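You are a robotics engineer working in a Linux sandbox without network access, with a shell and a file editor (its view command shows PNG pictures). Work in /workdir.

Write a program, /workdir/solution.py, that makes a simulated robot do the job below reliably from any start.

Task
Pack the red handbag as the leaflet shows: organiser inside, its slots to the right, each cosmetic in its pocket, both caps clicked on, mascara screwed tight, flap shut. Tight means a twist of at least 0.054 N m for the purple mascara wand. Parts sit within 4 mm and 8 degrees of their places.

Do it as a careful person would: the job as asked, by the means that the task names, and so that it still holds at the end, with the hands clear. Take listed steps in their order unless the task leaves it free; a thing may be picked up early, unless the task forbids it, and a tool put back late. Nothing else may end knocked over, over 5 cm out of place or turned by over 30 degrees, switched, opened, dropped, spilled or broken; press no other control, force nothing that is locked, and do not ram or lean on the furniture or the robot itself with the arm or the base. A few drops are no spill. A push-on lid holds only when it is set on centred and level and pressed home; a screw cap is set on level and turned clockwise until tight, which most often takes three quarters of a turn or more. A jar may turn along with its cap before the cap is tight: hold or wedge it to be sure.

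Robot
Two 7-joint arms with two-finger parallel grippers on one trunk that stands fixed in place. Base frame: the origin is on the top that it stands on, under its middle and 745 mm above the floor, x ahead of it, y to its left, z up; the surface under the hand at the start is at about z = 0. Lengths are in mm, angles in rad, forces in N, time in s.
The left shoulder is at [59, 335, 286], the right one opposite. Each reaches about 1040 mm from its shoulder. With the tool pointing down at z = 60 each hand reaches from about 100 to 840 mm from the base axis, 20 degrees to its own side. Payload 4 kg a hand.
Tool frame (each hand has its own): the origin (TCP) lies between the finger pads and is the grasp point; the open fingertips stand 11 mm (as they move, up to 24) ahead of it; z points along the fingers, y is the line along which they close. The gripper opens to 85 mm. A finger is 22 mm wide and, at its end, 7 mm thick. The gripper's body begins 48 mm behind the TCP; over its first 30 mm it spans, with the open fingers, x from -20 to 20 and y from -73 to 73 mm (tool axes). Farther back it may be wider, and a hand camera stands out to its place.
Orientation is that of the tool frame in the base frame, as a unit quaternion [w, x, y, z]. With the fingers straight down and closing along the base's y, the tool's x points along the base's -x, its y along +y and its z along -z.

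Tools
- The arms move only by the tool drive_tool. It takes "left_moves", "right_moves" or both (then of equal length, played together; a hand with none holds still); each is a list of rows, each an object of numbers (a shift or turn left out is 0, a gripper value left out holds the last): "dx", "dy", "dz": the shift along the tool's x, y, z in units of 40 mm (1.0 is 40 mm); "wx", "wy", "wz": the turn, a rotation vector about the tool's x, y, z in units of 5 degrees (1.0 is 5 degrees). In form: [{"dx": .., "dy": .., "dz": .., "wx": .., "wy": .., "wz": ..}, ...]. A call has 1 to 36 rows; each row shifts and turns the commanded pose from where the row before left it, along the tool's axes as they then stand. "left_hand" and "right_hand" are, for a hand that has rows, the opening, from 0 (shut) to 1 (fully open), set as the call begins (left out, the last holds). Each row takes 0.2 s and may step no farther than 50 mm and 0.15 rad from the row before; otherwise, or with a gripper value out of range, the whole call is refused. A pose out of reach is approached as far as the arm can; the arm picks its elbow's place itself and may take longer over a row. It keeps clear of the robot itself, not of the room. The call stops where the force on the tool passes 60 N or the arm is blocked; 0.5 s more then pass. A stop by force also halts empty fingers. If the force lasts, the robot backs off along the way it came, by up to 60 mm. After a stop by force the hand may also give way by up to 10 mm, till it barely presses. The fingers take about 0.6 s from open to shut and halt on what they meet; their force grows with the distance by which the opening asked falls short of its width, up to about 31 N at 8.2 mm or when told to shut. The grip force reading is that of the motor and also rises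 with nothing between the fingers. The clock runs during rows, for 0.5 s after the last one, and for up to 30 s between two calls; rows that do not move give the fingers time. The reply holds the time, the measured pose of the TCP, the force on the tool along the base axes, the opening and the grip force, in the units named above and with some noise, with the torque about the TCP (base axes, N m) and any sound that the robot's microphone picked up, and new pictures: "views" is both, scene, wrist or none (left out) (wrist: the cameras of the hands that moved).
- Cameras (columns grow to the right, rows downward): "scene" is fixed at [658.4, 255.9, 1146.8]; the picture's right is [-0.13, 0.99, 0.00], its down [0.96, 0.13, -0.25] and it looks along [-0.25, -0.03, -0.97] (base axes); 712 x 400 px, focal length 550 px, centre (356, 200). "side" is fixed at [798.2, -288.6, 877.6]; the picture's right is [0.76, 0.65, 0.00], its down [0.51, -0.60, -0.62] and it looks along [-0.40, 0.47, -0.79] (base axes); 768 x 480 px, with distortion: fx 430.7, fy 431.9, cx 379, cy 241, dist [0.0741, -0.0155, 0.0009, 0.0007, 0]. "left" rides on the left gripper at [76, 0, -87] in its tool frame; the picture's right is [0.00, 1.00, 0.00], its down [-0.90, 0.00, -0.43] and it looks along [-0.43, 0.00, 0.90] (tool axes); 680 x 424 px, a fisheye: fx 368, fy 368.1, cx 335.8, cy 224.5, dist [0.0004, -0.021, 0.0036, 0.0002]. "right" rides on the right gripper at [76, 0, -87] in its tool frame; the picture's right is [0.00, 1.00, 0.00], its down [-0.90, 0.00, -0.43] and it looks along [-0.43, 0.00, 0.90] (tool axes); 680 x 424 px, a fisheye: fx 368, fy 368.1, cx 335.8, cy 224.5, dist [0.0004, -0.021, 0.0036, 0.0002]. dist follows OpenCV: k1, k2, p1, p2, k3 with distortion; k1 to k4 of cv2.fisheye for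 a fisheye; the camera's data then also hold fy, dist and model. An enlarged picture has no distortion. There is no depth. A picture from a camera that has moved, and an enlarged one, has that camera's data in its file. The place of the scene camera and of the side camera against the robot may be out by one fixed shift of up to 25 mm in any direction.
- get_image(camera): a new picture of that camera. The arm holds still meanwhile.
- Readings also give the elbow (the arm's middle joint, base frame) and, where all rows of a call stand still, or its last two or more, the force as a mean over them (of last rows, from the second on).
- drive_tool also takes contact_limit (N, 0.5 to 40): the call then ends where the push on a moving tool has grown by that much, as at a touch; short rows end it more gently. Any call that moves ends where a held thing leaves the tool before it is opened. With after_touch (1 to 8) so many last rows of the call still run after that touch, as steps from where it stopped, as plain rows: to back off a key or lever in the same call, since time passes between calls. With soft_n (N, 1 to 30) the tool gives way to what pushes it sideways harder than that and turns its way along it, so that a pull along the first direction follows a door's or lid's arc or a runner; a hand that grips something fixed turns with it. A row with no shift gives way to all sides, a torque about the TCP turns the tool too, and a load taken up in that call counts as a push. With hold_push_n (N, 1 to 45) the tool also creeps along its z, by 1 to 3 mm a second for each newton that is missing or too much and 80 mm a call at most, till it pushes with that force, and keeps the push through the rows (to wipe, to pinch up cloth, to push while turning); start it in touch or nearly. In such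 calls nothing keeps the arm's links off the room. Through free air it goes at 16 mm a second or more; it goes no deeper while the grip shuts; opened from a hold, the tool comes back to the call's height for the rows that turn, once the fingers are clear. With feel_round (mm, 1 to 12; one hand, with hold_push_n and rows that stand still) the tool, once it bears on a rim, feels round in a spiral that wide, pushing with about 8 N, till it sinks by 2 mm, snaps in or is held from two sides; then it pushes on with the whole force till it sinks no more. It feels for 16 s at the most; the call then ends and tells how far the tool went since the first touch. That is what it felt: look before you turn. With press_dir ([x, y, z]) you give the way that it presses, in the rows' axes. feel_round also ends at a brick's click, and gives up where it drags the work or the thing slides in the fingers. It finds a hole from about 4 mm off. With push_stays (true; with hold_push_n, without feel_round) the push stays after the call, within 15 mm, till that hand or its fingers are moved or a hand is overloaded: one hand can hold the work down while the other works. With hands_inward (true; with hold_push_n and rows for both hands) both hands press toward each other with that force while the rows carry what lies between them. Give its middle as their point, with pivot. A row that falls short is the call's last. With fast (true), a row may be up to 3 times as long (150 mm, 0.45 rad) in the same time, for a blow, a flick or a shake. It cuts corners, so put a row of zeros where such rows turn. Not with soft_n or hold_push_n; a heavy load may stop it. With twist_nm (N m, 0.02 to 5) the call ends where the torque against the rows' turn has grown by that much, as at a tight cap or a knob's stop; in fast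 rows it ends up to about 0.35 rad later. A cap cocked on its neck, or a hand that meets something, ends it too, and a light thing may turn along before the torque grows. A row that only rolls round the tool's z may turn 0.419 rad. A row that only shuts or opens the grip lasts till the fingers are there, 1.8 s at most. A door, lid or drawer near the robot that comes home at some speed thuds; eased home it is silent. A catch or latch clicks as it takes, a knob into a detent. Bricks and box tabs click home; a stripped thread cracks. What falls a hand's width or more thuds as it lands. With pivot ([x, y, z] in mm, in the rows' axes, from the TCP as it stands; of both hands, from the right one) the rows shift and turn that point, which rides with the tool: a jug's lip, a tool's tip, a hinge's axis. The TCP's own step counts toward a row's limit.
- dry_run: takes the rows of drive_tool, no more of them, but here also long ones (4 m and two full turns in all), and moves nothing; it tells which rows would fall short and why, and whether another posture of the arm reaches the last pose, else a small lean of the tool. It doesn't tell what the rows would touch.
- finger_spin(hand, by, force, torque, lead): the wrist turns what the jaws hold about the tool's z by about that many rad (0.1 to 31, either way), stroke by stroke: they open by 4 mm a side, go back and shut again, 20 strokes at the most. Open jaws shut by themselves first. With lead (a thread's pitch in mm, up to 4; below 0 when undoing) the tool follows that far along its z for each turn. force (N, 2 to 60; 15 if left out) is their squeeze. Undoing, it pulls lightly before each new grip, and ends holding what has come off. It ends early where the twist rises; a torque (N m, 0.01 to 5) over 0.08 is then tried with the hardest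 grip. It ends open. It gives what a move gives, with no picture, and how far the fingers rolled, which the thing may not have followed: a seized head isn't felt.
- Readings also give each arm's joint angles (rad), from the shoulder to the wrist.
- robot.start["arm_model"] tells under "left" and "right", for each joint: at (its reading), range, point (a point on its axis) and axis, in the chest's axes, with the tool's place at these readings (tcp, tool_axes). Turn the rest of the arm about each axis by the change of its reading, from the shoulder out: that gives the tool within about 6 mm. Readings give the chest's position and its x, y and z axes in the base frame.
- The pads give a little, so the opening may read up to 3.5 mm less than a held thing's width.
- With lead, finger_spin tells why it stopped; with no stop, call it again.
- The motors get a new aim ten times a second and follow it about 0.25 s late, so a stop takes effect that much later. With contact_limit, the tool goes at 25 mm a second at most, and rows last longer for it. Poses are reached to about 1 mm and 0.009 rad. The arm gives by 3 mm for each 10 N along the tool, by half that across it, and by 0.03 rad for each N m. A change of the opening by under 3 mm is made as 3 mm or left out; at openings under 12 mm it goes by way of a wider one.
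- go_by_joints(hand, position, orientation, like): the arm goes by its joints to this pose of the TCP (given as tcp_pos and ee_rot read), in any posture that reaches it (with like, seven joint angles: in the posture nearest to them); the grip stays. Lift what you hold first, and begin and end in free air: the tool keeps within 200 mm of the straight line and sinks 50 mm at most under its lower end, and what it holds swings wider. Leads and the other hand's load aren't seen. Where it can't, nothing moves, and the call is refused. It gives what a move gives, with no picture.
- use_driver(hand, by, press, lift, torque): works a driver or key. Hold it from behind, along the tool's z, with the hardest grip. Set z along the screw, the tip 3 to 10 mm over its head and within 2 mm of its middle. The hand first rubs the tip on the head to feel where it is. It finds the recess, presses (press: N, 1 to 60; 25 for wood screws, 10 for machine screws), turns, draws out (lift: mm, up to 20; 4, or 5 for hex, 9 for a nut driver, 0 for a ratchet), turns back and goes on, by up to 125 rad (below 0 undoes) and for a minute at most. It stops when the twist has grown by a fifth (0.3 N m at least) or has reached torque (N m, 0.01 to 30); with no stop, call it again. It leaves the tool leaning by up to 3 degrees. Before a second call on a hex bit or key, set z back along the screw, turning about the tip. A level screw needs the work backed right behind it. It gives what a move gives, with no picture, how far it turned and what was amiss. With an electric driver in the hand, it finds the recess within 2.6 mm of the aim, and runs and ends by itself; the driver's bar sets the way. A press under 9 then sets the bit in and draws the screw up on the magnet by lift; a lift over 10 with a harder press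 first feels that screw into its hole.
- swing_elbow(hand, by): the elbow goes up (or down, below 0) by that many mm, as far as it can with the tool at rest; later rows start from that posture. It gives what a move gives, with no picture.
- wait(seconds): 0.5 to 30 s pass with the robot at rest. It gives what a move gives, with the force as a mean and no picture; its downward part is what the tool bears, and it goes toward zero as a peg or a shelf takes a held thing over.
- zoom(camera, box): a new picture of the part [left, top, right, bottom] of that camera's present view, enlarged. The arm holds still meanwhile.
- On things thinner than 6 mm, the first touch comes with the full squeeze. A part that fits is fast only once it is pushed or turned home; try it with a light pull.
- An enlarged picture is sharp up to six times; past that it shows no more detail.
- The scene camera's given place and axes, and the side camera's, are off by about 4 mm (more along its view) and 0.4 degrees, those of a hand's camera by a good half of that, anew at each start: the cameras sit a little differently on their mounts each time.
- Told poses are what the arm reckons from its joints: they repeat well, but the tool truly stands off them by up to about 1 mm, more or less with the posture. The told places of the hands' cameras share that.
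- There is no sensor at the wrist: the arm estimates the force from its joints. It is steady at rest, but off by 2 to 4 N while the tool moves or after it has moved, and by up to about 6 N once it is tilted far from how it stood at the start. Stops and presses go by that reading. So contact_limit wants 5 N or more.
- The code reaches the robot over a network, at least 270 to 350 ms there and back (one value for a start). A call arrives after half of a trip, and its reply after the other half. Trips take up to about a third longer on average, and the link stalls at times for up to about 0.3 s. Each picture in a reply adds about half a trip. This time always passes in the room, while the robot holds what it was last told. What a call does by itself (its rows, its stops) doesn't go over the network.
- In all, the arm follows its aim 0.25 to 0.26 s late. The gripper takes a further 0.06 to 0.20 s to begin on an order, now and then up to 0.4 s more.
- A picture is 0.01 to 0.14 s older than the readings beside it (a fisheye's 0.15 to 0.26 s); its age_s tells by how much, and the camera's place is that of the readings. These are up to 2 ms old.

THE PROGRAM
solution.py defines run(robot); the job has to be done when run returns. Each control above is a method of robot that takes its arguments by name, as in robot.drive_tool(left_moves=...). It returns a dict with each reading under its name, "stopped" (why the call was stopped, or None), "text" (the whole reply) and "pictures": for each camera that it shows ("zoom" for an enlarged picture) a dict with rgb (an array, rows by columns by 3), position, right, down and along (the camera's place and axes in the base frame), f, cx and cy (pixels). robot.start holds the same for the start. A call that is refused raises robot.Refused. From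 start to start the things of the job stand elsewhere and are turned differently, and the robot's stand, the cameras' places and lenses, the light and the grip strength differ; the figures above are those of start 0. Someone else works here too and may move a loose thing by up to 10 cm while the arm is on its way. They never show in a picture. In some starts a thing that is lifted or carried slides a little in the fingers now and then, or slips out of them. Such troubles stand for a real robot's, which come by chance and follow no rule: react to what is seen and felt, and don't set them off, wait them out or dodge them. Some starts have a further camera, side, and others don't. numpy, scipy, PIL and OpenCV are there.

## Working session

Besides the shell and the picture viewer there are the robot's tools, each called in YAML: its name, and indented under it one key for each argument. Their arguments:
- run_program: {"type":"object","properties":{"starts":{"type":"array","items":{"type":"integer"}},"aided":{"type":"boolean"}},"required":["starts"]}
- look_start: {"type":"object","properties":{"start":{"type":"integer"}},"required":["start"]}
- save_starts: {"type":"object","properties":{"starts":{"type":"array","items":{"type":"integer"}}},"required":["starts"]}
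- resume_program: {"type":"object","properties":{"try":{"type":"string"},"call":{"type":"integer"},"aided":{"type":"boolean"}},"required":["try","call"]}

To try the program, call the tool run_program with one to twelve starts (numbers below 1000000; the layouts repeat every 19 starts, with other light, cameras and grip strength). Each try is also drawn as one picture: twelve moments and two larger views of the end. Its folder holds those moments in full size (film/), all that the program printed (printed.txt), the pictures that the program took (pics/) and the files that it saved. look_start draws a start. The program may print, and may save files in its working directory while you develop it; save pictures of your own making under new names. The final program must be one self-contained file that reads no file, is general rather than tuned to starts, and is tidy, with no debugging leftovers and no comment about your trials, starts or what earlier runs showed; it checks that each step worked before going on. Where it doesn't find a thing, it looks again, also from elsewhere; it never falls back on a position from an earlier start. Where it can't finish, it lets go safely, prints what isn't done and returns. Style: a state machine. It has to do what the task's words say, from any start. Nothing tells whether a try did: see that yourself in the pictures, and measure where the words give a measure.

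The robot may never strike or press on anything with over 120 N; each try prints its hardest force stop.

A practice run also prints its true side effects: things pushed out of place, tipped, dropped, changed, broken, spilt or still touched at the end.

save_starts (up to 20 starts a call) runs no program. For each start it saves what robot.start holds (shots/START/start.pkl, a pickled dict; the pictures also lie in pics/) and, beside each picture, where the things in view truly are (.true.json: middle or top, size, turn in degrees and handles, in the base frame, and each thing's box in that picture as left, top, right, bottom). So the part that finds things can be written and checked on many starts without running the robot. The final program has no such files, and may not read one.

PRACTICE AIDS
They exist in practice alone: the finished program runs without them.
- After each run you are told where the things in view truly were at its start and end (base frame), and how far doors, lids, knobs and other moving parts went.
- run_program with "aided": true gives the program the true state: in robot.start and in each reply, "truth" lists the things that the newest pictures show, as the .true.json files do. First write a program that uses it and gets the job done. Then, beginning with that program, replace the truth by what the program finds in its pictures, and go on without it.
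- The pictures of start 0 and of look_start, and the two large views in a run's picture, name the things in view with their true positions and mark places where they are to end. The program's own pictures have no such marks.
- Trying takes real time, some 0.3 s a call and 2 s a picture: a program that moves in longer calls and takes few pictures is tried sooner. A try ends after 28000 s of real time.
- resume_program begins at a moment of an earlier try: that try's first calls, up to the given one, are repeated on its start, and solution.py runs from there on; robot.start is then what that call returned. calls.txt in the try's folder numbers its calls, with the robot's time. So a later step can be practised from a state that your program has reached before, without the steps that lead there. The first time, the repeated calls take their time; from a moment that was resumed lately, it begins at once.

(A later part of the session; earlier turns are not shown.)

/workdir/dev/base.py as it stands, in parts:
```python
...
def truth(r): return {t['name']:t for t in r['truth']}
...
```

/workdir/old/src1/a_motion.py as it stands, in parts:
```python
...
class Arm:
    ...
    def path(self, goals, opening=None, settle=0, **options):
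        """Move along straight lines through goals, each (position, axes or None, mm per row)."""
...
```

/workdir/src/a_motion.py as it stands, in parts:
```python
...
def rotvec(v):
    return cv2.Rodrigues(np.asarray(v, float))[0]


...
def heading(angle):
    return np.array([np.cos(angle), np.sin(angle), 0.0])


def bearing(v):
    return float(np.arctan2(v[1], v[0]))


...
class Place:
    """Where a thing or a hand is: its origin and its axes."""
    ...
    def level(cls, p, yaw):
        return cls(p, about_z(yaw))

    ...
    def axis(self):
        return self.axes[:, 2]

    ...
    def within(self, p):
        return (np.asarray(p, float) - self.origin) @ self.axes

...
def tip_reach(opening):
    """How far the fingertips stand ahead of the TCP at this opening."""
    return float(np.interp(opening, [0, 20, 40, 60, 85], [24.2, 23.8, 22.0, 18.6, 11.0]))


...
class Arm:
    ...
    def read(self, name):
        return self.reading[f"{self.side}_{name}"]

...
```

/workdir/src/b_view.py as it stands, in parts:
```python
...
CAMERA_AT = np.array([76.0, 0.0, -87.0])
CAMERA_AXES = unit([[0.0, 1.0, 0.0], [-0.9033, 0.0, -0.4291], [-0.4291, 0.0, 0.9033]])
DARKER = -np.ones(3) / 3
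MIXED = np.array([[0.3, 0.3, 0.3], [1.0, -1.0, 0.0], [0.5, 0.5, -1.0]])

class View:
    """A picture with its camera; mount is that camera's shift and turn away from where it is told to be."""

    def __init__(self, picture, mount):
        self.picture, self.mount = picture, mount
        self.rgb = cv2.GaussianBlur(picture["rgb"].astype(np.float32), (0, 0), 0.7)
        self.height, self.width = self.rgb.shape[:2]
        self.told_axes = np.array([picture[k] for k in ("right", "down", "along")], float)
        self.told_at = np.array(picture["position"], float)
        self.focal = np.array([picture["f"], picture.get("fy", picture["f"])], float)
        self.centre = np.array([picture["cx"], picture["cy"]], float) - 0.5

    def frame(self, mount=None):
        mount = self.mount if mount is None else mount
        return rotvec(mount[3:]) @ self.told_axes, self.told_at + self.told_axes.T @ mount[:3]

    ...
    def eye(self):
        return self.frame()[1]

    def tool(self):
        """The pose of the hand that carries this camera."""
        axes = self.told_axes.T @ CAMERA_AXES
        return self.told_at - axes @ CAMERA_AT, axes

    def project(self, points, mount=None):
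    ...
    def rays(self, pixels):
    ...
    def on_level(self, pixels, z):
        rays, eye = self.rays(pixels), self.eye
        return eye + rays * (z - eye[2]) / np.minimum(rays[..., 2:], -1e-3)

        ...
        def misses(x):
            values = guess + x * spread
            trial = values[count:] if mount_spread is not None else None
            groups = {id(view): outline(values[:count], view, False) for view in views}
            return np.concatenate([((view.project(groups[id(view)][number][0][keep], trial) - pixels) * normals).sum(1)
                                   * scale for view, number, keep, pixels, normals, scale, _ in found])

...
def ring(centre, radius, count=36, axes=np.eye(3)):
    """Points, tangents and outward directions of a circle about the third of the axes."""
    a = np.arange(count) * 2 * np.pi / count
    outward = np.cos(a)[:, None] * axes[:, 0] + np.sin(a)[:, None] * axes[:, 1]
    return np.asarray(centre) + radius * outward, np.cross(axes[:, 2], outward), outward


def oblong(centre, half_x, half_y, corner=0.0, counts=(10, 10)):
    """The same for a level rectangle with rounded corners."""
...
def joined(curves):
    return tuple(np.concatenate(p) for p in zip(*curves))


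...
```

```bash
cd /workdir; ls runs | tail -13; cut -c1-200 runs/026_*/printed.txt runs/030_*/printed.txt runs/034_*/printed.txt
```

```text
025_start17
026_start19
026_start21
026_start22
026_start23
026_start24
026_start25
026_start26
026_start28
026_start29
026_start30
026_start31
026_start32
 #1 go_by r 0  [300.0, -419.7, 380.0] F [-2.1, -2.1, -1.9] M [0.43, -0.38, -0.03] op 85.1 0.1   t 7.5
 #2 go_by l 0  [345.1, 351.9, 400.1] F [-0.4, -1.6, -0.6] M [0.39, 0.07, 0.16] op 85.1 0.0   t 16.4
 #3 shot 0 left
 #4 drive l 10  [384.7, 1.3, 298.7] F [0.1, -1.2, -0.7] M [0.28, 0.0, -0.05] op 85.1 0.1   t 19.8
off 1.5095484542137778
 #5 shot 1 left
True
 #6 drive l 13  [294.6, 92.4, 330.5] F [1.5, 1.4, -1.7] M [-0.23, 0.18, 0.04] op 85.1 0.1   t 24.1
off 0.7700104529735062
 #7 shot 2 left
 #8 drive l 2  [294.8, 92.3, 330.6] F [1.5, 1.3, -1.7] M [-0.22, 0.19, 0.04] op 85.1 0.1   t 25.7
 #9 drive l 2  [295.2, 92.3, 328.9] F [1.3, 1.1, -1.4] M [-0.16, 0.16, 0.06] op 85.1 0.1   t 26.9
 #10 drive l 2  [295.8, 91.4, 330.0] F [1.6, 1.1, -1.5] M [-0.18, 0.23, 0.03] op 85.1 0.1   t 28.1
off 1.0182232742630506
 #1 go_by r 0  [300.3, -419.8, 379.7] F [-0.8, 2.3, -0.5] M [-0.19, -0.1, 0.06] op 85.2 0.1   t 7.3
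 #2 go_by l 0  [354.9, 373.9, 399.9] F [2.8, -1.3, 2.3] M [0.14, 0.28, -0.44] op 85.2 0.0   t 15.9
 #3 shot 0 left
 #4 drive l 10  [400.1, 24.1, 300.2] F [3.2, -0.9, -1.3] M [0.05, 0.28, -0.24] op 85.2 0.0   t 19.3
off 1.0926652374728696
 #5 shot 1 left
True
 #6 drive l 13  [310.4, 113.2, 330.0] F [1.7, -0.6, -1.3] M [-0.04, 0.07, -0.43] op 85.2 0.0   t 23.8
off 1.1177033168037989
 #7 shot 2 left
 #8 drive l 2  [308.7, 113.4, 330.0] F [1.6, -2.0, 0.1] M [0.23, 0.0, -0.33] op 85.2 0.1   t 25.5
 #9 drive l 2  [310.2, 112.4, 330.4] F [0.9, -1.3, 0.5] M [0.07, -0.27, -0.3] op 85.2 0.1   t 26.7
 #10 drive l 2  [309.6, 113.5, 330.1] F [0.8, -1.2, 0.2] M [0.12, -0.19, -0.24] op 85.2 0.1   t 27.9
off 0.7108962103259708
 #1 go_by r 0  [300.0, -420.3, 380.1] F [0.4, 0.7, -0.7] M [-0.08, -0.1, 0.05] op 85.0 0.1   t 7.4
 #2 go_by l 0  [338.1, 387.7, 400.3] F [0.6, 1.5, -0.3] M [-0.31, -0.02, -0.13] op 85.0 0.0   t 17.0
 #3 shot 0 left
 #4 drive l 10  [365.1, 37.8, 300.2] F [-0.5, 1.3, -1.7] M [-0.45, -0.11, -0.1] op 85.0 0.2   t 21.3
off 1.1850942479235138
 #5 shot 1 left
True
 #6 drive l 13  [278.9, 130.9, 330.3] F [1.5, -0.3, -2.0] M [-0.14, 0.08, -0.12] op 85.0 0.0   t 25.8
off 1.3962312306250217
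 #7 shot 2 left
 #8 drive l 2  [279.8, 130.5, 330.2] F [0.6, 0.9, -1.6] M [-0.3, -0.07, -0.02] op 85.0 0.1   t 27.5
 #9 drive l 2  [277.9, 129.5, 328.7] F [1.6, 0.7, -0.5] M [-0.15, 0.17, -0.03] op 85.0 0.1   t 29.5
 #10 drive l 2  [279.2, 130.4, 330.2] F [1.1, 1.0, 0.3] M [-0.08, 0.08, 0.03] op 85.0 0.0   t 30.8
off 0.6576372971764023
 #1 go_by r 0  [299.5, -419.6, 380.2] F [-0.6, 0.4, 0.1] M [-0.12, 0.09, -0.08] op 85.1 0.0   t 7.2
 #2 go_by l 0  [335.7, 387.2, 400.3] F [0.1, 1.3, -2.6] M [-0.2, -0.02, -0.08] op 85.1 0.1   t 16.3
 #3 shot 0 left
 #4 drive l 10  [361.1, 35.7, 299.3] F [1.5, 0.1, -0.7] M [-0.12, 0.17, 0.06] op 85.1 0.2   t 20.1
off 1.9550375969096176
 #5 shot 1 left
True
 #6 drive l 13  [275.4, 129.5, 330.5] F [1.7, -0.8, 0.2] M [0.05, 0.17, 0.03] op 85.1 0.0   t 24.9
off 1.2428007134248233
 #7 shot 2 left
 #8 drive l 2  [276.8, 129.0, 329.2] F [0.7, 0.0, -0.3] M [-0.2, 0.08, 0.09] op 85.1 0.1   t 26.9
 #9 drive l 2  [275.3, 129.7, 330.3] F [1.2, 0.2, -0.3] M [-0.15, 0.14, -0.04] op 85.1 0.0   t 28.2
 #10 drive l 2  [277.1, 129.0, 330.1] F [0.4, 0.9, -0.8] M [-0.34, 0.05, 0.06] op 85.1 0.0   t 29.5
off 1.221190103887457
 #1 go_by r 0  [299.7, -419.9, 380.1] F [0.0, 0.9, -0.4] M [-0.15, 0.17, -0.03] op 85.1 0.1   t 7.5
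 #2 go_by l 0  [357.0, 356.1, 400.3] F [0.8, 1.1, -0.4] M [-0.09, 0.06, -0.22] op 85.1 0.1   t 15.7
 #3 shot 0 left
 #4 drive l 10  [401.0, 6.1, 299.7] F [1.7, 0.9, 0.9] M [-0.02, 0.27, -0.2] op 85.1 0.0   t 19.2
off 2.2450396462281548
 #5 shot 1 left
True
 #6 drive l 13  [312.0, 95.8, 330.4] F [0.6, -1.0, 0.0] M [0.07, 0.01, -0.15] op 85.1 0.0   t 23.8
off 1.3104153484266083
 #7 shot 2 left
 #8 drive l 2  [312.2, 95.0, 330.4] F [0.1, -0.7, 0.4] M [0.18, 0.08, -0.13] op 85.1 0.0   t 25.6
 #9 drive l 2  [311.1, 94.7, 329.2] F [0.0, -0.7, -0.1] M [0.14, -0.02, -0.13] op 85.1 0.0   t 26.8
 #10 drive l 2  [311.1, 94.6, 330.4] F [-0.2, -1.0, 0.2] M [0.17, -0.03, -0.13] op 85.1 0.1   t 28.0
off 1.201361129298409
 #11 go_by l 0  [419.7, 560.0, 400.1] F [1.5, 0.2, -0.1] M [0.08, 0.2, -0.17] op 85.1 0.1   t 32.9
True
 #12 go_by r 0  [170.3, 132.9, 330.0] F [0.4, -0.7, 0.3] M [0.18, -0.01, 0.09] op 85.1 0.0   t 38.1
 #13 shot 3 right
 #1 go_by r 0  [299.5, -420.5, 380.4] F [-0.4, -0.3, 0.7] M [0.2, -0.07, 0.03] op 85.0 0.1   t 7.6
 #2 go_by l 0  [341.2, 372.3, 399.6] F [-0.4, 0.9, -0.3] M [-0.08, -0.04, -0.16] op 85.0 0.1   t 17.2
 #3 shot 0 left
 #4 drive l 10  [357.0, 20.6, 299.1] F [-0.6, -1.4, -0.5] M [0.22, -0.08, -0.04] op 85.0 0.1   t 20.9
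off 1.0917072194524902
 #5 shot 1 left
True
 #6 drive l 13  [273.6, 117.4, 330.7] F [0.8, -1.2, 2.0] M [0.2, 0.02, -0.15] op 85.0 0.0   t 25.6
off 1.229073476521279
 #7 shot 2 left
 #8 drive l 2  [272.7, 116.9, 329.5] F [0.4, -1.1, 2.7] M [0.29, 0.07, -0.05] op 85.0 0.0   t 27.4
 #9 drive l 2  [273.6, 116.2, 330.3] F [1.0, -0.5, 1.9] M [0.16, 0.17, -0.07] op 85.0 0.1   t 28.7
 #10 drive l 2  [273.5, 116.2, 330.3] F [1.1, -0.5, 2.1] M [0.17, 0.18, -0.07] op 85.0 0.0   t 30.0
off 0.8620273992949553
 #1 go_by r 0  [299.7, -420.3, 380.2] F [0.9, 1.4, 0.3] M [-0.31, -0.05, 0.03] op 85.1 0.1   t 7.3
 #2 go_by l 0  [346.7, 361.6, 400.2] F [-1.3, 2.0, 0.2] M [-0.3, -0.34, -0.33] op 85.1 0.0   t 16.1
 #3 shot 0 left
 #4 drive l 10  [374.3, 9.2, 298.9] F [0.2, 3.0, -1.0] M [-0.37, -0.01, -0.14] op 85.1 0.1   t 19.6
off 1.5915895348461848
 #5 shot 1 left
True
 #6 drive l 13  [288.5, 103.9, 330.6] F [1.8, 0.9, 0.6] M [0.01, 0.19, -0.37] op 85.1 0.1   t 24.0
off 1.1627509358810195
 #7 shot 2 left
 #8 drive l 2  [287.5, 103.4, 330.0] F [1.6, 1.4, 1.0] M [-0.07, 0.14, -0.32] op 85.1 0.1   t 25.8
 #9 drive l 2  [288.5, 103.1, 329.9] F [0.1, 2.4, 0.5] M [-0.3, 0.0, -0.13] op 85.1 0.2   t 27.0
 #10 drive l 2  [288.4, 103.2, 329.9] F [0.6, 3.3, -0.1] M [-0.42, 0.12, -0.25] op 85.1 0.0   t 28.2
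off 0.9040398090109754
 #1 go_by r 0  [299.7, -419.5, 379.7] F [0.6, 1.0, 0.1] M [0.01, 0.09, 0.03] op 85.1 0.0   t 8.8
 #2 go_by l 0  [304.2, 365.3, 399.5] F [0.2, 0.2, -1.2] M [-0.06, 0.08, -0.04] op 85.1 0.1   t 18.4
 #3 shot 0 left
 #4 drive l 10  [338.6, 15.1, 301.0] F [0.0, 0.4, -1.1] M [-0.25, 0.04, -0.16] op 85.1 0.0   t 23.1
off 1.4781334831072372
 #5 shot 1 left
True
 #6 drive l 13  [250.1, 106.2, 330.0] F [1.1, -0.5, -2.3] M [-0.1, 0.11, -0.22] op 85.1 0.0   t 28.1
off 0.7965146524047099
 #7 shot 2 left
 #8 drive l 2  [248.6, 105.5, 330.0] F [1.4, 0.1, 0.1] M [-0.07, 0.26, -0.17] op 85.1 0.1   t 29.9
 #9 drive l 2  [249.6, 105.8, 329.9] F [1.2, 1.4, -1.4] M [-0.34, 0.24, -0.17] op 85.1 0.1   t 31.2
 #10 drive l 2  [249.9, 106.1, 329.8] F [0.1, 0.4, -1.1] M [-0.24, 0.12, -0.07] op 85.1 0.0   t 32.6
off 0.5819976628390607
 #1 go_by r 0  [299.9, -419.4, 379.8] F [0.5, 0.0, -0.9] M [0.0, -0.07, 0.06] op 85.1 0.0   t 7.6
 #2 go_by l 0  [473.3, 240.0, 399.9] F [-0.6, 2.1, 0.8] M [-0.43, -0.02, -0.03] op 85.1 0.1   t 13.9
 #3 shot 0 left
 #4 drive l 10  [249.2, -32.9, 300.4] F [1.5, 2.4, -1.0] M [-0.43, 0.25, -0.07] op 85.1 0.0   t 17.3
off 0.9761450203089069
 #5 shot 1 left
True
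 #6 drive l 13  [251.5, 95.6, 329.9] F [0.8, 0.4, 0.4] M [-0.15, 0.17, -0.05] op 85.1 0.1   t 21.6
off 0.6622923039625134
 #7 shot 2 left
 #8 drive l 2  [251.0, 95.5, 329.9] F [0.8, 0.9, 0.6] M [-0.19, 0.21, -0.01] op 85.1 0.0   t 23.3
 #9 drive l 2  [251.1, 95.4, 329.7] F [0.8, 0.9, 0.6] M [-0.18, 0.22, -0.02] op 85.1 0.1   t 24.6
 #10 drive l 2  [252.0, 95.2, 330.4] F [-0.8, 0.8, 0.3] M [-0.23, 0.01, 0.0] op 85.1 0.1   t 25.8
off 0.8392366634154003
 #11 go_by l 0  [419.6, 560.6, 399.7] F [0.3, 2.3, 0.0] M [-0.48, 0.19, 0.01] op 85.1 0.0   t 32.4
True
 #12 go_by r 0  [182.9, 223.4, 329.4] F [1.8, -1.0, 0.0] M [0.09, 0.06, 0.15] op 85.1 0.0   t 37.7
 #13 shot 3 right
 #1 go_by r 0  [300.3, -420.0, 380.1] F [-0.5, 1.1, 0.1] M [-0.13, -0.01, 0.05] op 85.1 0.1   t 7.5
 #2 go_by l 0  [331.5, 363.3, 400.2] F [0.9, -0.4, -1.2] M [0.22, -0.01, -0.1] op 85.1 0.1   t 17.6
 #3 shot 0 left
 #4 drive l 10  [345.4, 11.2, 299.0] F [-1.0, 0.1, -0.2] M [0.0, -0.17, 0.24] op 85.1 0.0   t 21.2
off 1.7177298488973192
 #5 shot 1 left
True
 #6 drive l 13  [264.4, 108.2, 330.5] F [-0.4, -2.9, 0.2] M [0.47, -0.31, -0.11] op 85.1 0.0   t 25.8
off 1.503132683834625
 #7 shot 2 left
 #8 drive l 2  [263.0, 107.7, 329.1] F [1.7, -2.2, -0.3] M [0.32, 0.0, -0.26] op 85.1 0.1   t 27.6
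 #9 drive l 2  [262.8, 107.7, 329.9] F [0.8, -2.1, -1.5] M [0.23, -0.08, -0.17] op 85.1 0.1   t 28.9
 #10 drive l 2  [262.8, 107.7, 330.0] F [0.8, -2.1, -1.4] M [0.23, -0.07, -0.16] op 85.1 0.1   t 30.2
off 0.6580036939575304
 #1 go_by r 0  [299.5, -419.7, 380.1] F [-1.5, -0.9, -2.4] M [0.06, -0.15, 0.15] op 85.1 0.1   t 7.6
 #2 go_by l 0  [349.8, 350.5, 399.9] F [0.2, -0.3, 2.2] M [-0.04, 0.18, -0.03] op 85.1 0.1   t 15.0
 #3 shot 0 left
 #4 drive l 10  [389.1, -0.2, 298.8] F [0.0, 0.4, 2.4] M [0.0, 0.26, -0.18] op 85.1 0.0   t 18.7
off 1.568019322000742
 #5 shot 1 left
True
 #6 drive l 13  [300.7, 89.9, 330.9] F [0.2, -3.0, 1.6] M [0.62, 0.15, -0.03] op 85.1 0.1   t 23.4
off 1.2167175172098554
 #7 shot 2 left
 #8 drive l 2  [299.1, 90.1, 329.4] F [0.7, -2.8, 1.7] M [0.53, 0.23, 0.12] op 85.1 0.1   t 25.2
 #9 drive l 2  [300.6, 89.6, 329.4] F [-0.1, -2.3, 1.7] M [0.54, 0.07, 0.15] op 85.1 0.1   t 26.7
 #10 drive l 2  [299.7, 90.2, 330.4] F [0.0, -2.5, 1.5] M [0.45, 0.03, 0.09] op 85.1 0.0   t 28.0
off 0.7067062047876561
 #1 go_by r 0  [299.6, -420.8, 380.1] F [1.1, 1.0, -0.4] M [0.01, 0.22, 0.14] op 85.1 0.0   t 7.8
 #2 go_by l 0  [350.2, 350.1, 399.9] F [0.3, 2.1, -1.0] M [-0.25, -0.11, -0.05] op 85.1 0.0   t 16.8
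 #3 shot 0 left
 #4 drive l 10  [389.6, -0.4, 299.4] F [0.1, 2.1, -0.1] M [-0.37, 0.03, -0.04] op 85.1 0.1   t 20.3
off 0.8767614678411937
 #5 shot 1 left
True
 #6 drive l 13  [300.5, 90.0, 330.2] F [0.0, 1.5, 1.1] M [-0.07, 0.03, -0.04] op 85.1 0.0   t 24.8
off 0.8106317386917078
 #7 shot 2 left
 #8 drive l 2  [299.6, 91.0, 330.0] F [-0.5, 2.1, 2.3] M [-0.08, -0.12, -0.01] op 85.1 0.0   t 26.5
 #9 drive l 2  [299.6, 89.4, 329.5] F [-0.8, 2.6, 0.5] M [-0.18, -0.15, 0.08] op 85.1 0.1   t 27.7
 #10 drive l 2  [300.3, 89.4, 330.0] F [-1.0, 1.7, 0.6] M [-0.11, -0.16, 0.05] op 85.1 0.0   t 29.0
off 0.8043506783393043
 #11 go_by l 0  [419.5, 560.7, 399.6] F [-0.2, 2.2, -0.6] M [-0.18, -0.09, -0.07] op 85.1 0.1   t 33.8
True
 #12 go_by r 0  [159.7, 129.9, 330.2] F [1.2, -0.3, -0.2] M [0.27, 0.16, -0.15] op 85.1 0.1   t 39.2
 #13 shot 3 rightcut: 'runs/030_*/printed.txt': No such file or directory
cut: 'runs/034_*/printed.txt': No such file or directory
```

```bash
cd /workdir; cat > dev/dv.py <<'E'
"""dev helpers: wraps robot to log calls"""
import sys,pickle,numpy as np,glob,os
np.set_printoptions(precision=2,suppress=True,linewidth=220)
def extra(r):
    keep=[l for l in r['text'].split('\n') if not l.startswith(('t:','left_','right_','chest','left joints','right joints','stops so far'))]
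    return ' | '.join(keep)
def log(*a):
    with open('log.txt','a') as f: print(*a,file=f)
class Log:
    def __init__(s,robot,verbose=True):
        s.r=robot; s.start=dict(robot.start); s.Refused=robot.Refused; s.n=0; s.k=0; s.truth={}; s.v=verbose
        if 'arm_model' not in s.start: s.start['arm_model']=pickle.load(open('/workdir/shots/0/start.pkl','rb'))['arm_model']
        s.upd(robot.start); s.last=robot.start
    def upd(s,r):
        for t in r.get('truth') or []: s.truth[t['name']]=t
    def __getattr__(s,name):
        def f(**k):
            r=getattr(s.r,name)(**k); s.n+=1; s.upd(r)
            if 'left_tcp_pos' in r: s.last=r
            if name in('zoom','get_image'):
                pic=dict(list(r['pictures'].values())[0]); pic['cam']=k['camera']; pic['truth']=r.get('truth'); pic['reading']={a:v for a,v in s.last.items() if a not in('pictures','truth','text')}
                import cv2
                pic['png']=cv2.imencode('.png',pic.pop('rgb'))[1]
                pickle.dump(pic,open('shot%03d.pkl'%s.k,'wb'))
                if s.v: log(' #%d shot %d'%(s.n,s.k),k['camera'],extra(r)[-80:] if 'heard' in r['text'] else '')
                s.k+=1
            elif s.v and name!='dry_run':
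                h=k.get('hand') or ('right' if 'right_moves' in k else 'left')
                o={a:(round(v,2) if isinstance(v,float) else v) for a,v in k.items() if not a.endswith('_moves') and a not in('position','orientation','like','hand')}
                log(' #%d'%s.n,name[:5],h[0],len(k.get(h+'_moves',[])),o or '',r[h+'_tcp_pos'],'F',r[h+'_contact_force'],'op',r[h+'_opening'],r['stopped'] or '',extra(r),'t',r['t'])
            return r
        return f
def source(*parts):
    return '\n\n'.join(open(f).read() for f in sorted(glob.glob('/workdir/src/*.py')) if not parts or f.split('/')[-1][0] in parts)
def folder(run,start=None): return glob.glob('/workdir/runs/%03d_start%s'%(run,'*' if start is None else start))[0]
def load(run,i,start=None):
    import cv2
    p=pickle.load(open(folder(run,start)+'/shot%03d.pkl'%i,'rb'))
    if 'png' in p: p['rgb']=cv2.imdecode(p.pop('png'),1)
    return p
def overlay(view,groups,s=1.0,gain=1.3):
    import cv2
    im=np.clip(255*(view.picture['rgb'][...,::-1]/255.)**(1/gain),0,255).astype(np.uint8)
    im=cv2.resize(im,None,fx=s,fy=s,interpolation=cv2.INTER_CUBIC if s>=1 else cv2.INTER_AREA)
    for g in groups:
        px=(view.project(g[0])+.5)*s-.5
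        for (x,y),v in zip(px,g[4]):
            if abs(x)<5000 and abs(y)<5000 and v: cv2.circle(im,(int(x*16),int(y*16)),14,(0,255,0),-1,cv2.LINE_AA,4)
    return im
def sheet(ims,cols,out='/workdir/my/a.png'):
    import cv2
    h=max(i.shape[0] for i in ims); w=max(i.shape[1] for i in ims)
    I=[cv2.copyMakeBorder(i,0,h-i.shape[0],0,w-i.shape[1],0) for i in ims]
    while len(I)%cols: I.append(I[0]*0)
    cv2.imwrite(out,np.vstack([np.hstack(I[k:k+cols]) for k in range(0,len(I),cols)]))
E
python3 - <<'E'
import sys; sys.path.insert(0,'dev')
from dv import *
ims=[load(26,i,s)['rgb'][...,::-1] for s,i in ((24,0),(24,1),(24,2),(24,3),(29,0),(29,3))]
sheet(ims,2)
E
df -h /workdir | tail -1; du -sh runs
```

```text
/dev/vda        252G  2.2G   79G   3% /
739M	runs
```

View /workdir/my/a.png

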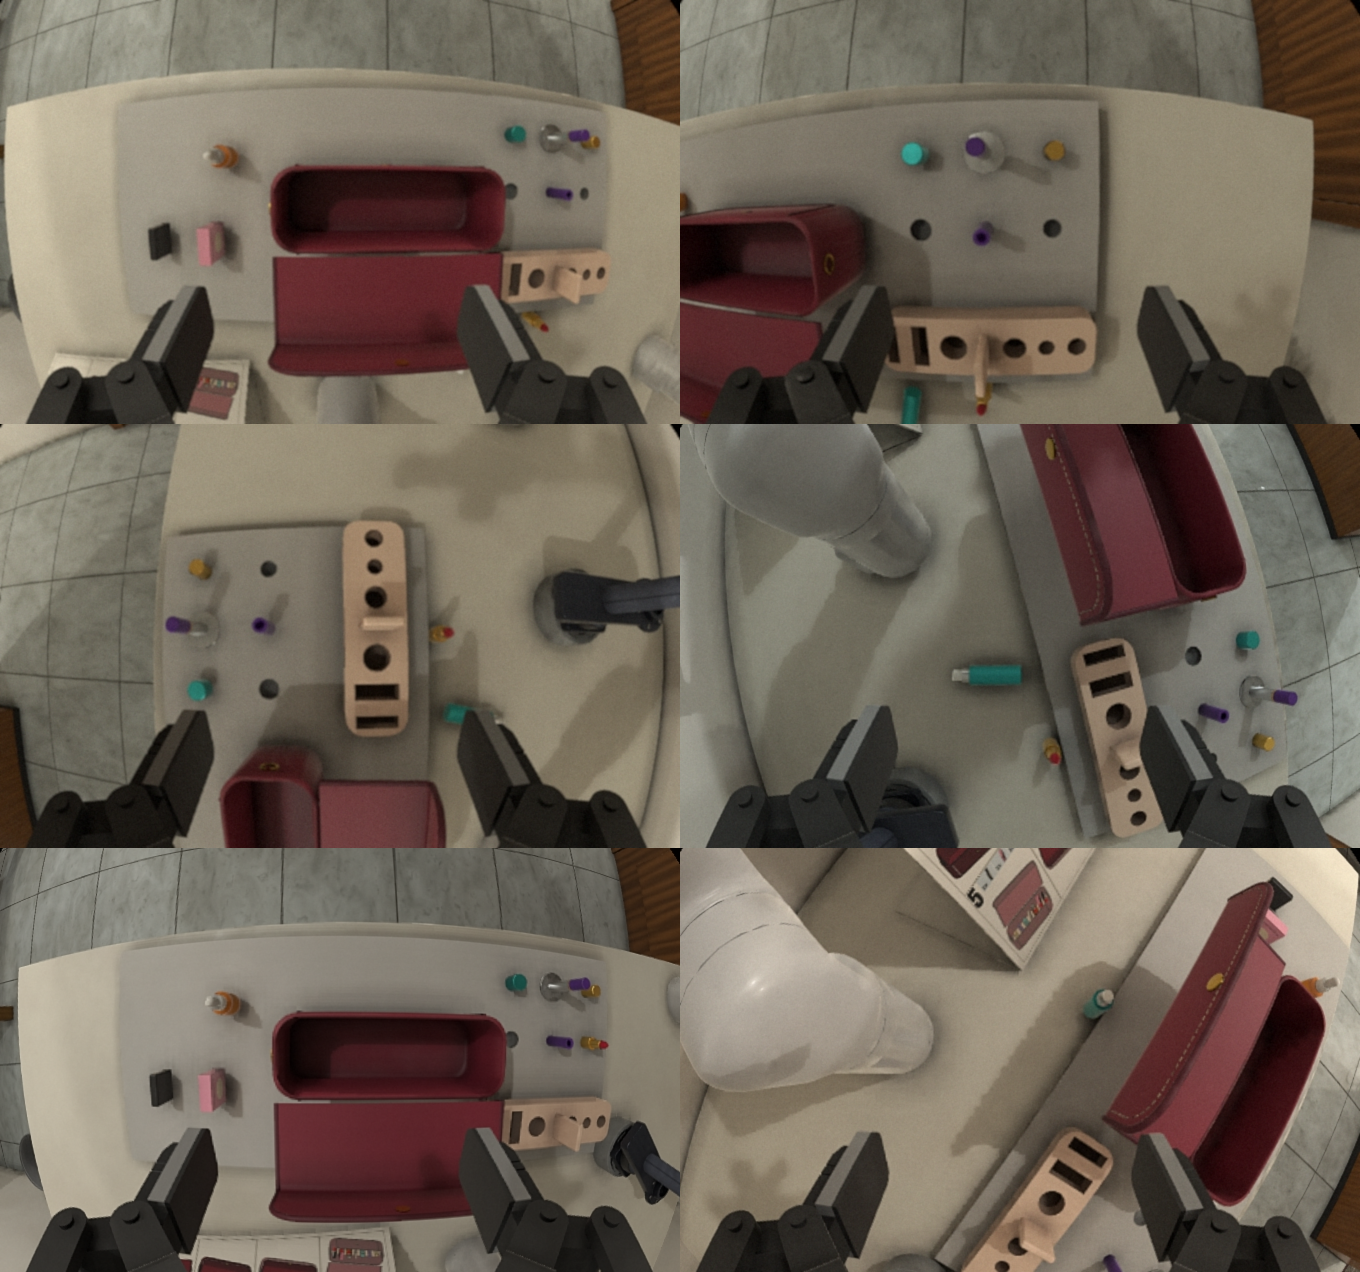

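```bash
cd /workdir; cat > src/c_models.py <<'E'
# ---------------------------------------------------------------- the things of the job
# The bag's frame has x toward its front and y toward the right end of the leaflet's drawings.

BOARD_TOP, RIM, BAG_FLOOR = 22.0, 137.0, 28.0
HINGE, FLAP_OPEN, FLAP_LONG, FLAP_LIP = np.array([-46.0, 0.0, 140.0]), np.radians(172.0), 98.8, 66.0
DECK, POCKET_FLOOR, PLAY = 35.0, 7.0, 0.4

# For each colour: by how much it exceeds its surroundings in red, green and blue.
SENSES = {"gold": [0.5, 0.3, -0.8], "red": [0.9, -0.7, -0.2], "purple": [0.2, -0.8, 0.6], "teal": [-0.9, 0.5, 0.4],
          "orange": [0.8, 0.0, -0.8], "pink": [0.8, -0.8, 0.0], "black": [-0.33, -0.33, -0.33]}
FACES = np.array([heading(k * np.pi / 8) for k in range(8)] + [UP])


class Solid:
    """A box with rounded upright edges, which is a cylinder when they are fully round."""

    def __init__(self, half, low, high, corner=0.0, colour=None, at=(0.0, 0.0), frame=Place(np.zeros(3))):
        self.half, self.corner, self.colour = np.array([*half, (high - low) / 2]), corner, colour
        self.place = frame @ Place([*at, (low + high) / 2])
        self.reach = np.abs(FACES) @ (self.half - [corner, corner, 0]) + corner * (FACES[:, 2] == 0)

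    def distance(self, q):
        q = np.abs(self.place.within(q)) - self.half + [self.corner, self.corner, 0]
        x, y, height = q[..., 0], q[..., 1], q[..., 2]
        side = np.hypot(np.maximum(x, 0), np.maximum(y, 0)) + np.minimum(np.maximum(x, y), 0) - self.corner
        return np.hypot(np.maximum(side, 0), np.maximum(height, 0)) + np.minimum(np.maximum(side, height), 0)

    def crossing(self, eye, rays):
        """How far along each ray it enters and leaves; infinitely far where it misses."""
        start, speed = FACES @ self.place.within(eye), rays @ (self.place.axes @ FACES.T) + 1e-12
        span = self.reach / np.abs(speed)
        enters, leaves = (-start / speed - span).max(-1), (-start / speed + span).min(-1)
        return np.where((enters < leaves) & (leaves > 0), enters, np.inf), leaves

    def skin(self, spacing):
        counts = np.maximum(2, 2 * (self.half[1::-1] - self.corner) / spacing).astype(int)
        round_ = self.corner >= self.half[:2].max()
        border = ring([0, 0, 0], self.corner, 16)[0] if round_ else oblong([0, 0, 0], *self.half[:2], self.corner, counts)[0]
        levels = np.linspace(-self.half[2], self.half[2], 2 + int(2 * self.half[2] / spacing))
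        ends = [0.5 * border[::2] + z * UP for z in levels[[0, -1]]]
        return self.place.out(np.concatenate([border + z * UP for z in levels] + ends))


def disc(radius, low, high, colour=None, at=(0.0, 0.0)):
    return Solid((radius, radius), low, high, radius, colour, at)


class Thing:
    """Something made of solids, described in its own frame with z up and its foot at the origin."""

    def __init__(self, name, colour, solids):
        self.name, self.colour, self.solids = name, colour, solids
        corners = np.concatenate([s.place.out(s.half * (np.indices((2, 2, 2)).reshape(3, -1).T * 2 - 1)) for s in solids])
        self.corners, self.length, self.half = corners, corners[:, 2].max(), np.abs(corners[:, :2]).max(0)
        self.middle = (corners.max(0) + corners.min(0)) / 2
        self.radius = float(np.linalg.norm(corners - self.middle, axis=1).max())

    def distance(self, q):
        return np.min([solid.distance(q) for solid in self.solids], 0)

    def entries(self, eye, rays):
        return np.array([solid.crossing(eye, rays)[0] for solid in self.solids])

    def skin(self, spacing=8.0):
        return np.concatenate([solid.skin(spacing) for solid in self.solids])


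class Turned(Thing):
    """A round thing, as sections (from, to, radius at from, radius at to, colour) along its axis."""

    def __init__(self, name, colour, sections, grip, hollow=None):
        super().__init__(name, colour, [disc((r0 + r1) / 2, z0, z1, tint) for z0, z1, r0, r1, tint in sections])
        self.sections, self.grip, self.hollow = sections, grip, hollow

    def outline(self, eye):
        """The contour as seen from eye, as groups of (points, tangents, outward, colour, visible)."""
        groups, away, toward = [], max(np.hypot(eye[0], eye[1]), self.half[0] + 0.5), bearing(eye)
        for k, (z0, z1, r0, r1, colour) in enumerate(self.sections):
            share = np.linspace(0, 1, max(2, int((z1 - z0) / 2.5)) + 2)[1:-1, None]
            curves, visible = [], []
            for side in (-1, 1):
                out = heading(toward + side * np.arccos(r0 / away))
                points = (z0 + share * (z1 - z0)) * UP + r0 * out
                curves.append((points, np.tile(UP, (len(share), 1)), np.tile(out, (len(share), 1))))
                visible.append(np.full(len(share), r0 == r1 and away > r0 + 3))
            below = self.sections[k - 1][3] if k else 0.0
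            above = self.sections[k + 1][2] if k + 1 < len(self.sections) else 0.0
            for z, r, face, step in ((z0, r0, -1.0, r0 - below), (z1, r1, 1.0, r1 - above)):
                if step > 1.0:
                    points, tangents, out = ring([0, 0, z - 0.3 * face], r - 0.2, 32)
                    curves.append((points, tangents, out + face * UP))
                    visible.append(((eye - points) * out).sum(1) * (eye[2] - z) * face < 0)
            groups.append((*joined(curves), colour, np.concatenate(visible)))
        return groups


class Slab(Thing):
    """A flat box that stands on its edge, long along its x."""

    hollow = None

    def __init__(self, name, colour, half, length, grip):
        super().__init__(name, colour, [Solid(half, 0.0, length, colour=colour)])
        self.grip = grip

    def outline(self, eye):
        half, curves, visible = self.solids[0].half, [], []
        for k in range(3):
            along, first, second = np.roll(np.eye(3), -k, 0)
            s = np.linspace(-1, 1, int(np.clip(half[k] / 1.5, 4, 60)))[:, None] * (half[k] - 2.0)
            for a in (first, -first):
                for b in (second, -second):
                    centre = self.middle + (a + b) * half
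                    curves.append((centre + s * along, np.tile(along, (len(s), 1)), np.tile(a + b, (len(s), 1))))
                    visible.append(np.full(len(s), ((eye - centre) @ a) * ((eye - centre) @ b) < 0))
        return [(*joined(curves), self.colour, np.concatenate(visible))]


LIPSTICK = Turned("lipstick", "gold", [(0, 34, 9.5, 9.5, "gold"), (34, 56.5, 6.9, 6.9, "gold"), (56.5, 65, 5.7, 5.7, "red"),
                                       (65, 71, 5.7, 2.0, "red")], grip=43.0)
MASCARA = Turned("mascara", "purple", [(0, 62, 8.0, 8.0, "purple")], grip=46.0, hollow=(62.0, 3.5))
PERFUME = Turned("perfume", "teal", [(0, 60, 11.5, 11.5, "teal"), (60, 72, 7.6, 7.6, None), (72, 80, 6.2, 6.2, None)], grip=44.0)
SERUM = Turned("serum", "orange", [(0, 50, 14.0, 14.0, "orange"), (50, 55, 13.0, 9.0, "orange"), (55, 69, 9.5, 9.5, None),
                                   (69, 93, 6.0, 6.0, None)], grip=57.0)
LIPSTICK_CAP = Turned("lipstick cap", "gold", [(0, 42, 9.5, 9.5, "gold")], grip=28.0, hollow=(0.0, 7.0))
PERFUME_CAP = Turned("perfume cap", "teal", [(0, 26, 11.5, 11.5, "teal")], grip=10.0, hollow=(0.0, 7.5))
WAND = Turned("mascara wand", "purple", [(0, 18, 2.6, 2.6, "black"), (18, 48, 1.6, 1.6, "black"), (48, 83, 8.0, 8.0, "purple")],
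              grip=69.0)
CARTON = Slab("highlighter carton", "pink", (23.0, 8.0), 72.0, grip=54.0)
COMPACT = Slab("blusher compact", "black", (22.0, 6.0), 60.0, grip=47.0)
BOARD = Slab("work board", None, (160.0, 380.0), BOARD_TOP, grip=None)
STAND = Thing("wand stand", None, [disc(22.0, 0.0, 5.0), disc(7.0, 5.0, 54.0)])

POCKETS = {LIPSTICK: -96.0, MASCARA: -64.0, PERFUME: -31.0, SERUM: 33.0, CARTON: 69.0, COMPACT: 101.0}
SEATS = {PERFUME_CAP: (PERFUME, 60.0), LIPSTICK_CAP: (LIPSTICK, 34.0), WAND: (MASCARA, 14.0)}
# The board's own places for the things, in its frame.
RESTS = {LIPSTICK: (25, -330, 10), MASCARA: (25, -260, 10), PERFUME: (25, -190, 10), LIPSTICK_CAP: (105, -330, 10),
         WAND: (105, -260, 28), PERFUME_CAP: (105, -190, 22), SERUM: (70, 200, 22), CARTON: (-40, 220, 10),
         COMPACT: (-40, 300, 10), STAND: (105, -260, 22)}


class Organiser(Thing):
    grip, hollow = 72.0, None

    def __init__(self):
        super().__init__("organiser", "beige", [Solid((33.0, 116.0), 0.0, DECK, 16.5, "beige"),
                                                Solid((22.0, 5.0), DECK, 100.0, colour="beige")])
        self.border = oblong([0, 0, DECK], 33.0, 116.0, 16.5, (6, 36))
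        self.mouths = joined([oblong([0, y, DECK], *(thing.half + 0.5), counts=(5, 12)) if isinstance(thing, Slab)
                              else ring([0, y, DECK], thing.half[0] + PLAY) for thing, y in POCKETS.items()])

    def outline(self, eye):
        facing_away = ((self.border[0] - eye) * self.border[2]).sum(1) > 0
        return [(*self.mouths, "black", np.ones(len(self.mouths[0]), bool)), (*self.border, None, facing_away)]


class Bag(Thing):
    """The hollow bag, with its flap turned open by this angle."""

    def __init__(self, flap):
        hinge = Place(HINGE, rotvec([0, -flap, 0]))
        super().__init__("handbag", "red", [Solid((44.2, 123.6), BOARD_TOP, RIM, 28.0, "red"),
                                            Solid((FLAP_LONG / 2, 127.0), -2.5, 2.5, 0.0, "red", (FLAP_LONG / 2, 0), hinge),
                                            Solid((2.5, 127.0), -FLAP_LIP, 0.0, 0.0, "red", (FLAP_LONG - 2.5, 0), hinge)])
        self.inside = Solid((41.2, 120.6), BAG_FLOOR, 2000.0, 25.0)
        self.rim = oblong([0, 0, RIM - 0.7], 44.2, 123.6, 28.0, (10, 40))

    def distance(self, q):
        shell = np.maximum(self.solids[0].distance(q), -self.inside.distance(q))
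        return np.min([shell] + [solid.distance(q) for solid in self.solids[1:]], 0)

    def entries(self, eye, rays):
        found, (enters, leaves) = super().entries(eye, rays), self.inside.crossing(eye, rays)
        found[0] = np.where((enters <= found[0]) & (found[0] < leaves), leaves, found[0])
        return found

    def outline(self, eye):
        points, _, outward = self.rim
        return [(*self.rim, "red", (((points - eye) * outward).sum(1) > 0) & (points[:, 0] > -30))]


def hand_shape(opening):
    """The hand and wrist, in the tool's frame."""
    tip, half, solids = tip_reach(opening), opening / 2, []
    for side in (-1, 1):
        for wide, inner, outer, near, far in ((11, half, half + 7, 0, 6.5), (11, half, half + 13.3, 6.5, 40),
                                              (14, half, half + 32, 40, 52), (16, half / 2, half + 44, 52, 72)):
            solids.append(Solid((wide, (outer - inner) / 2), tip - far, tip - near, at=(0, side * (inner + outer) / 2)))
    solids += [Solid((20, 66 + opening / 12), -90, -47), disc(39, -170, -88), disc(47, -320, -170),
               Solid((13, 18), -128, -84, at=(-43, 0)), Solid((21, 22), -124, -79, at=(81, 0)),
               Solid((23, 46), -175, -124, at=(63, 0))]
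    return Thing("hand", None, solids)


ORGANISER, BAG, SHUT_BAG = Organiser(), Bag(FLAP_OPEN), Bag(0.0)
E
python3 - <<'E'
import re
s=open('/workdir/src/b_view.py').read()
s=s.replace("DARKER = -np.ones(3) / 3\n","")
s=s.replace('''    def __init__(self, picture, mount):
        self.picture, self.mount = picture, mount
''','''    def __init__(self, picture, mount, opening=85.0):
        self.picture, self.mount, self.opening = picture, mount, opening
''')
s=s.replace('''        return self.told_at - axes @ CAMERA_AT, axes''','''        return Place(self.told_at - axes @ CAMERA_AT, axes)''')
open('/workdir/src/b_view.py','w').write(s)
E
cat > dev/tr.py <<'E'
import sys; sys.path.insert(0,'/workdir/dev')
from dv import *
exec(source(*globals().get('PARTS','abcde')))
rad=np.radians
NAMES={LIPSTICK:'gold lipstick',MASCARA:'purple mascara',PERFUME:'teal perfume spray',SERUM:'orange serum bottle',LIPSTICK_CAP:'gold lipstick cap',PERFUME_CAP:'teal perfume cap',WAND:'purple mascara wand',CARTON:'pink highlighter carton',COMPACT:'black blusher compact',ORGANISER:'beige organiser',BAG:'red handbag',BOARD:'white work board',STAND:'steel wand stand'}
def true_places(T):
    P={}
    for th,n in NAMES.items():
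        t=T.get(n)
        if t and t['tilt']<30: P[th]=Place.level([*t['centre'][:2],0 if th is BAG else t['foot_top_z'][0]],rad(t['yaw']-90))
    return P
E
cat > /tmp/c1.py <<'E'
PARTS='abc'
exec(open('/workdir/dev/tr.py').read())
import collections
st=collections.defaultdict(list)
for s in (19,21,22,23,24,25,26,28,29,30,31,32):
    T=pickle.load(open(folder(26,s)+'/truth.pkl','rb')); P=true_places(T)
    for i in range(4):
        if not os.path.exists(folder(26,s)+'/shot%03d.pkl'%i): continue
        v=View(load(26,i,s),np.zeros(6))
        px=np.stack(np.meshgrid(np.arange(680),np.arange(424)),-1).reshape(-1,2); rays=v.rays(px)
        D=np.full(len(px),np.inf); lab=np.full(len(px),-1); names=[]
        h=hand_shape(85); h.solids=h.solids[:9]
        for th,pl in list(P.items())+[(h,v.tool())]:
            near=np.flatnonzero(np.linalg.norm(np.cross(pl.out(th.middle)-v.eye,rays),axis=1)<th.radius)
            e=th.entries(pl.within(v.eye),rays[near]@pl.axes)
            for so,t in zip(th.solids,e):
                m=t<D[near]; D[near[m]]=t[m]; names.append(th.name+':'+str(so.colour)); lab[near[m]]=len(names)-1
        lab=lab.reshape(424,680)
        white=np.median(v.rgb[lab==names.index('work board:None')],0)
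        if s==24 and i==1: cv2.imwrite('/workdir/my/a.png',np.hstack([v.picture['rgb'][...,::-1],np.where((cv2.Laplacian(lab.astype(np.float32),-1)!=0)[...,None],np.uint8([0,255,0]),v.picture['rgb'][...,::-1])]))
        hsv=cv2.cvtColor((v.rgb/white).astype(np.float32),cv2.COLOR_RGB2HSV)
        g=v.on_level(px,0).reshape(424,680,3); tab=(lab<0)&(np.abs(P[BOARD].within(g)[...,1])<450)&(np.abs(P[BOARD].within(g)[...,0]+30)<200)
        st['table'].append(hsv[tab][::20])
        if i==0: print(s,white, np.median(v.rgb.reshape(-1,3),0))
        for n in set(names):
            m=np.isin(lab,[k for k,x in enumerate(names) if x==n]); m=cv2.erode(m.astype(np.uint8),np.ones((7,7)))>0
            if m.sum()>5: st[n].append(hsv[m][::max(1,m.sum()//300)])
for n in sorted(st):
    a=np.concatenate(st[n]); h=a[:,0]; c=np.degrees(np.angle(np.exp(1j*np.radians(h)).mean())); h=(h-c+180)%360-180+c
    print('%-28s'%n,'H',np.percentile(h,[3,20,50,80,97]).round(),'S',np.percentile(a[:,1],[3,20,50,80,97]),'V',np.percentile(a[:,2],[3,20,50,80,97]))
E
python3 /tmp/c1.py
```

```text
19 [179.82 177.42 171.92] [157.96 157.63 149.85]
21 [132.99 124.43 117.37] [116.67 110.35 102.38]
22 [152.82 147.94 144.14] [138.91 135.37 129.64]
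23 [113.13 118.31 115.94] [101.8  107.61 103.62]
24 [141.29 132.52 117.15] [129.65 122.59 107.15]
25 [114.85 114.1  108.68] [102.6  102.44  95.45]
26 [111.34 109.76 111.78] [101.   100.55 101.09]
28 [132.79 134.15 124.6 ] [116.08 118.06 107.57]
29 [137.59 131.3  120.69] [117.04 111.87 101.01]
30 [161.96 152.24 142.5 ] [144.59 136.42 124.25]
31 [143.68 148.51 146.61] [129.83 136.07 132.12]
32 [115.59 112.5  104.52] [100.75  99.08  90.01]
blusher compact:black        H [-145.  -27.   25.   61.  190.] S [0.01 0.02 0.03 0.06 0.1 ] V [0.22 0.24 0.27 0.33 0.46]
hand:None                    H [-98.  17.  47. 166. 218.] S [0.01 0.03 0.05 0.11 0.5 ] V [0.1  0.22 0.35 0.86 1.28]
handbag:red                  H [-16. -13. -11.  -7.   0.] S [0.27 0.39 0.52 0.64 0.8 ] V [0.15 0.38 0.58 0.8  1.  ]
highlighter carton:pink      H [-23. -21. -17.  -6.  30.] S [0.18 0.23 0.29 0.31 0.33] V [0.64 0.73 0.95 1.34 1.44]
lipstick cap:gold            H [38. 40. 40. 41. 42.] S [0.42 0.55 0.61 0.63 0.65] V [0.69 0.87 1.   1.05 1.19]
lipstick:gold                H [35. 37. 38. 40. 41.] S [0.38 0.52 0.6  0.65 0.72] V [0.58 0.7  0.81 0.92 1.08]
lipstick:red                 H [-7. -6. -5. -2. 10.] S [0.27 0.61 0.7  0.75 0.77] V [0.69 0.86 0.94 1.05 1.13]
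mascara wand:purple          H [-98. -95. -95. -94. -92.] S [0.27 0.43 0.56 0.59 0.62] V [0.59 0.66 0.79 0.85 0.93]
mascara:purple               H [-99. -96. -95. -93. -90.] S [0.18 0.37 0.55 0.75 0.93] V [0.24 0.41 0.6  0.72 0.84]
organiser:beige              H [20. 23. 24. 25. 28.] S [0.18 0.2  0.22 0.26 0.49] V [0.18 0.68 1.07 1.3  1.44]
perfume cap:teal             H [-184. -181. -179. -178. -177.] S [0.39 0.61 0.67 0.69 0.71] V [0.5  0.64 1.15 1.54 1.68]
perfume:None                 H [ 31.  48. 121. 182. 206.] S [0.   0.01 0.02 0.04 0.1 ] V [0.76 0.95 1.25 1.51 1.68]
perfume:teal                 H [171. 176. 178. 180. 182.] S [0.23 0.35 0.45 0.63 0.71] V [0.46 0.54 0.6  0.68 0.81]
serum:None                   H [ 21.  30.  37.  53. 187.] S [0.01 0.02 0.05 0.07 0.1 ] V [0.69 0.76 0.87 1.08 1.39]
serum:orange                 H [24. 25. 27. 29. 30.] S [0.49 0.57 0.66 0.72 0.77] V [0.61 0.68 0.74 0.81 0.93]
table                        H [36. 43. 49. 60. 99.] S [0.02 0.04 0.06 0.09 0.12] V [0.55 0.86 1.09 1.23 1.4 ]
wand stand:None              H [ 33. 111. 186. 206. 229.] S [0.01 0.01 0.02 0.04 0.07] V [0.53 0.7  0.85 0.99 1.2 ]
work board:None              H [-23.  30. 139. 212. 279.] S [0.   0.01 0.01 0.03 0.09] V [0.56 0.84 1.02 1.13 1.29]
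```

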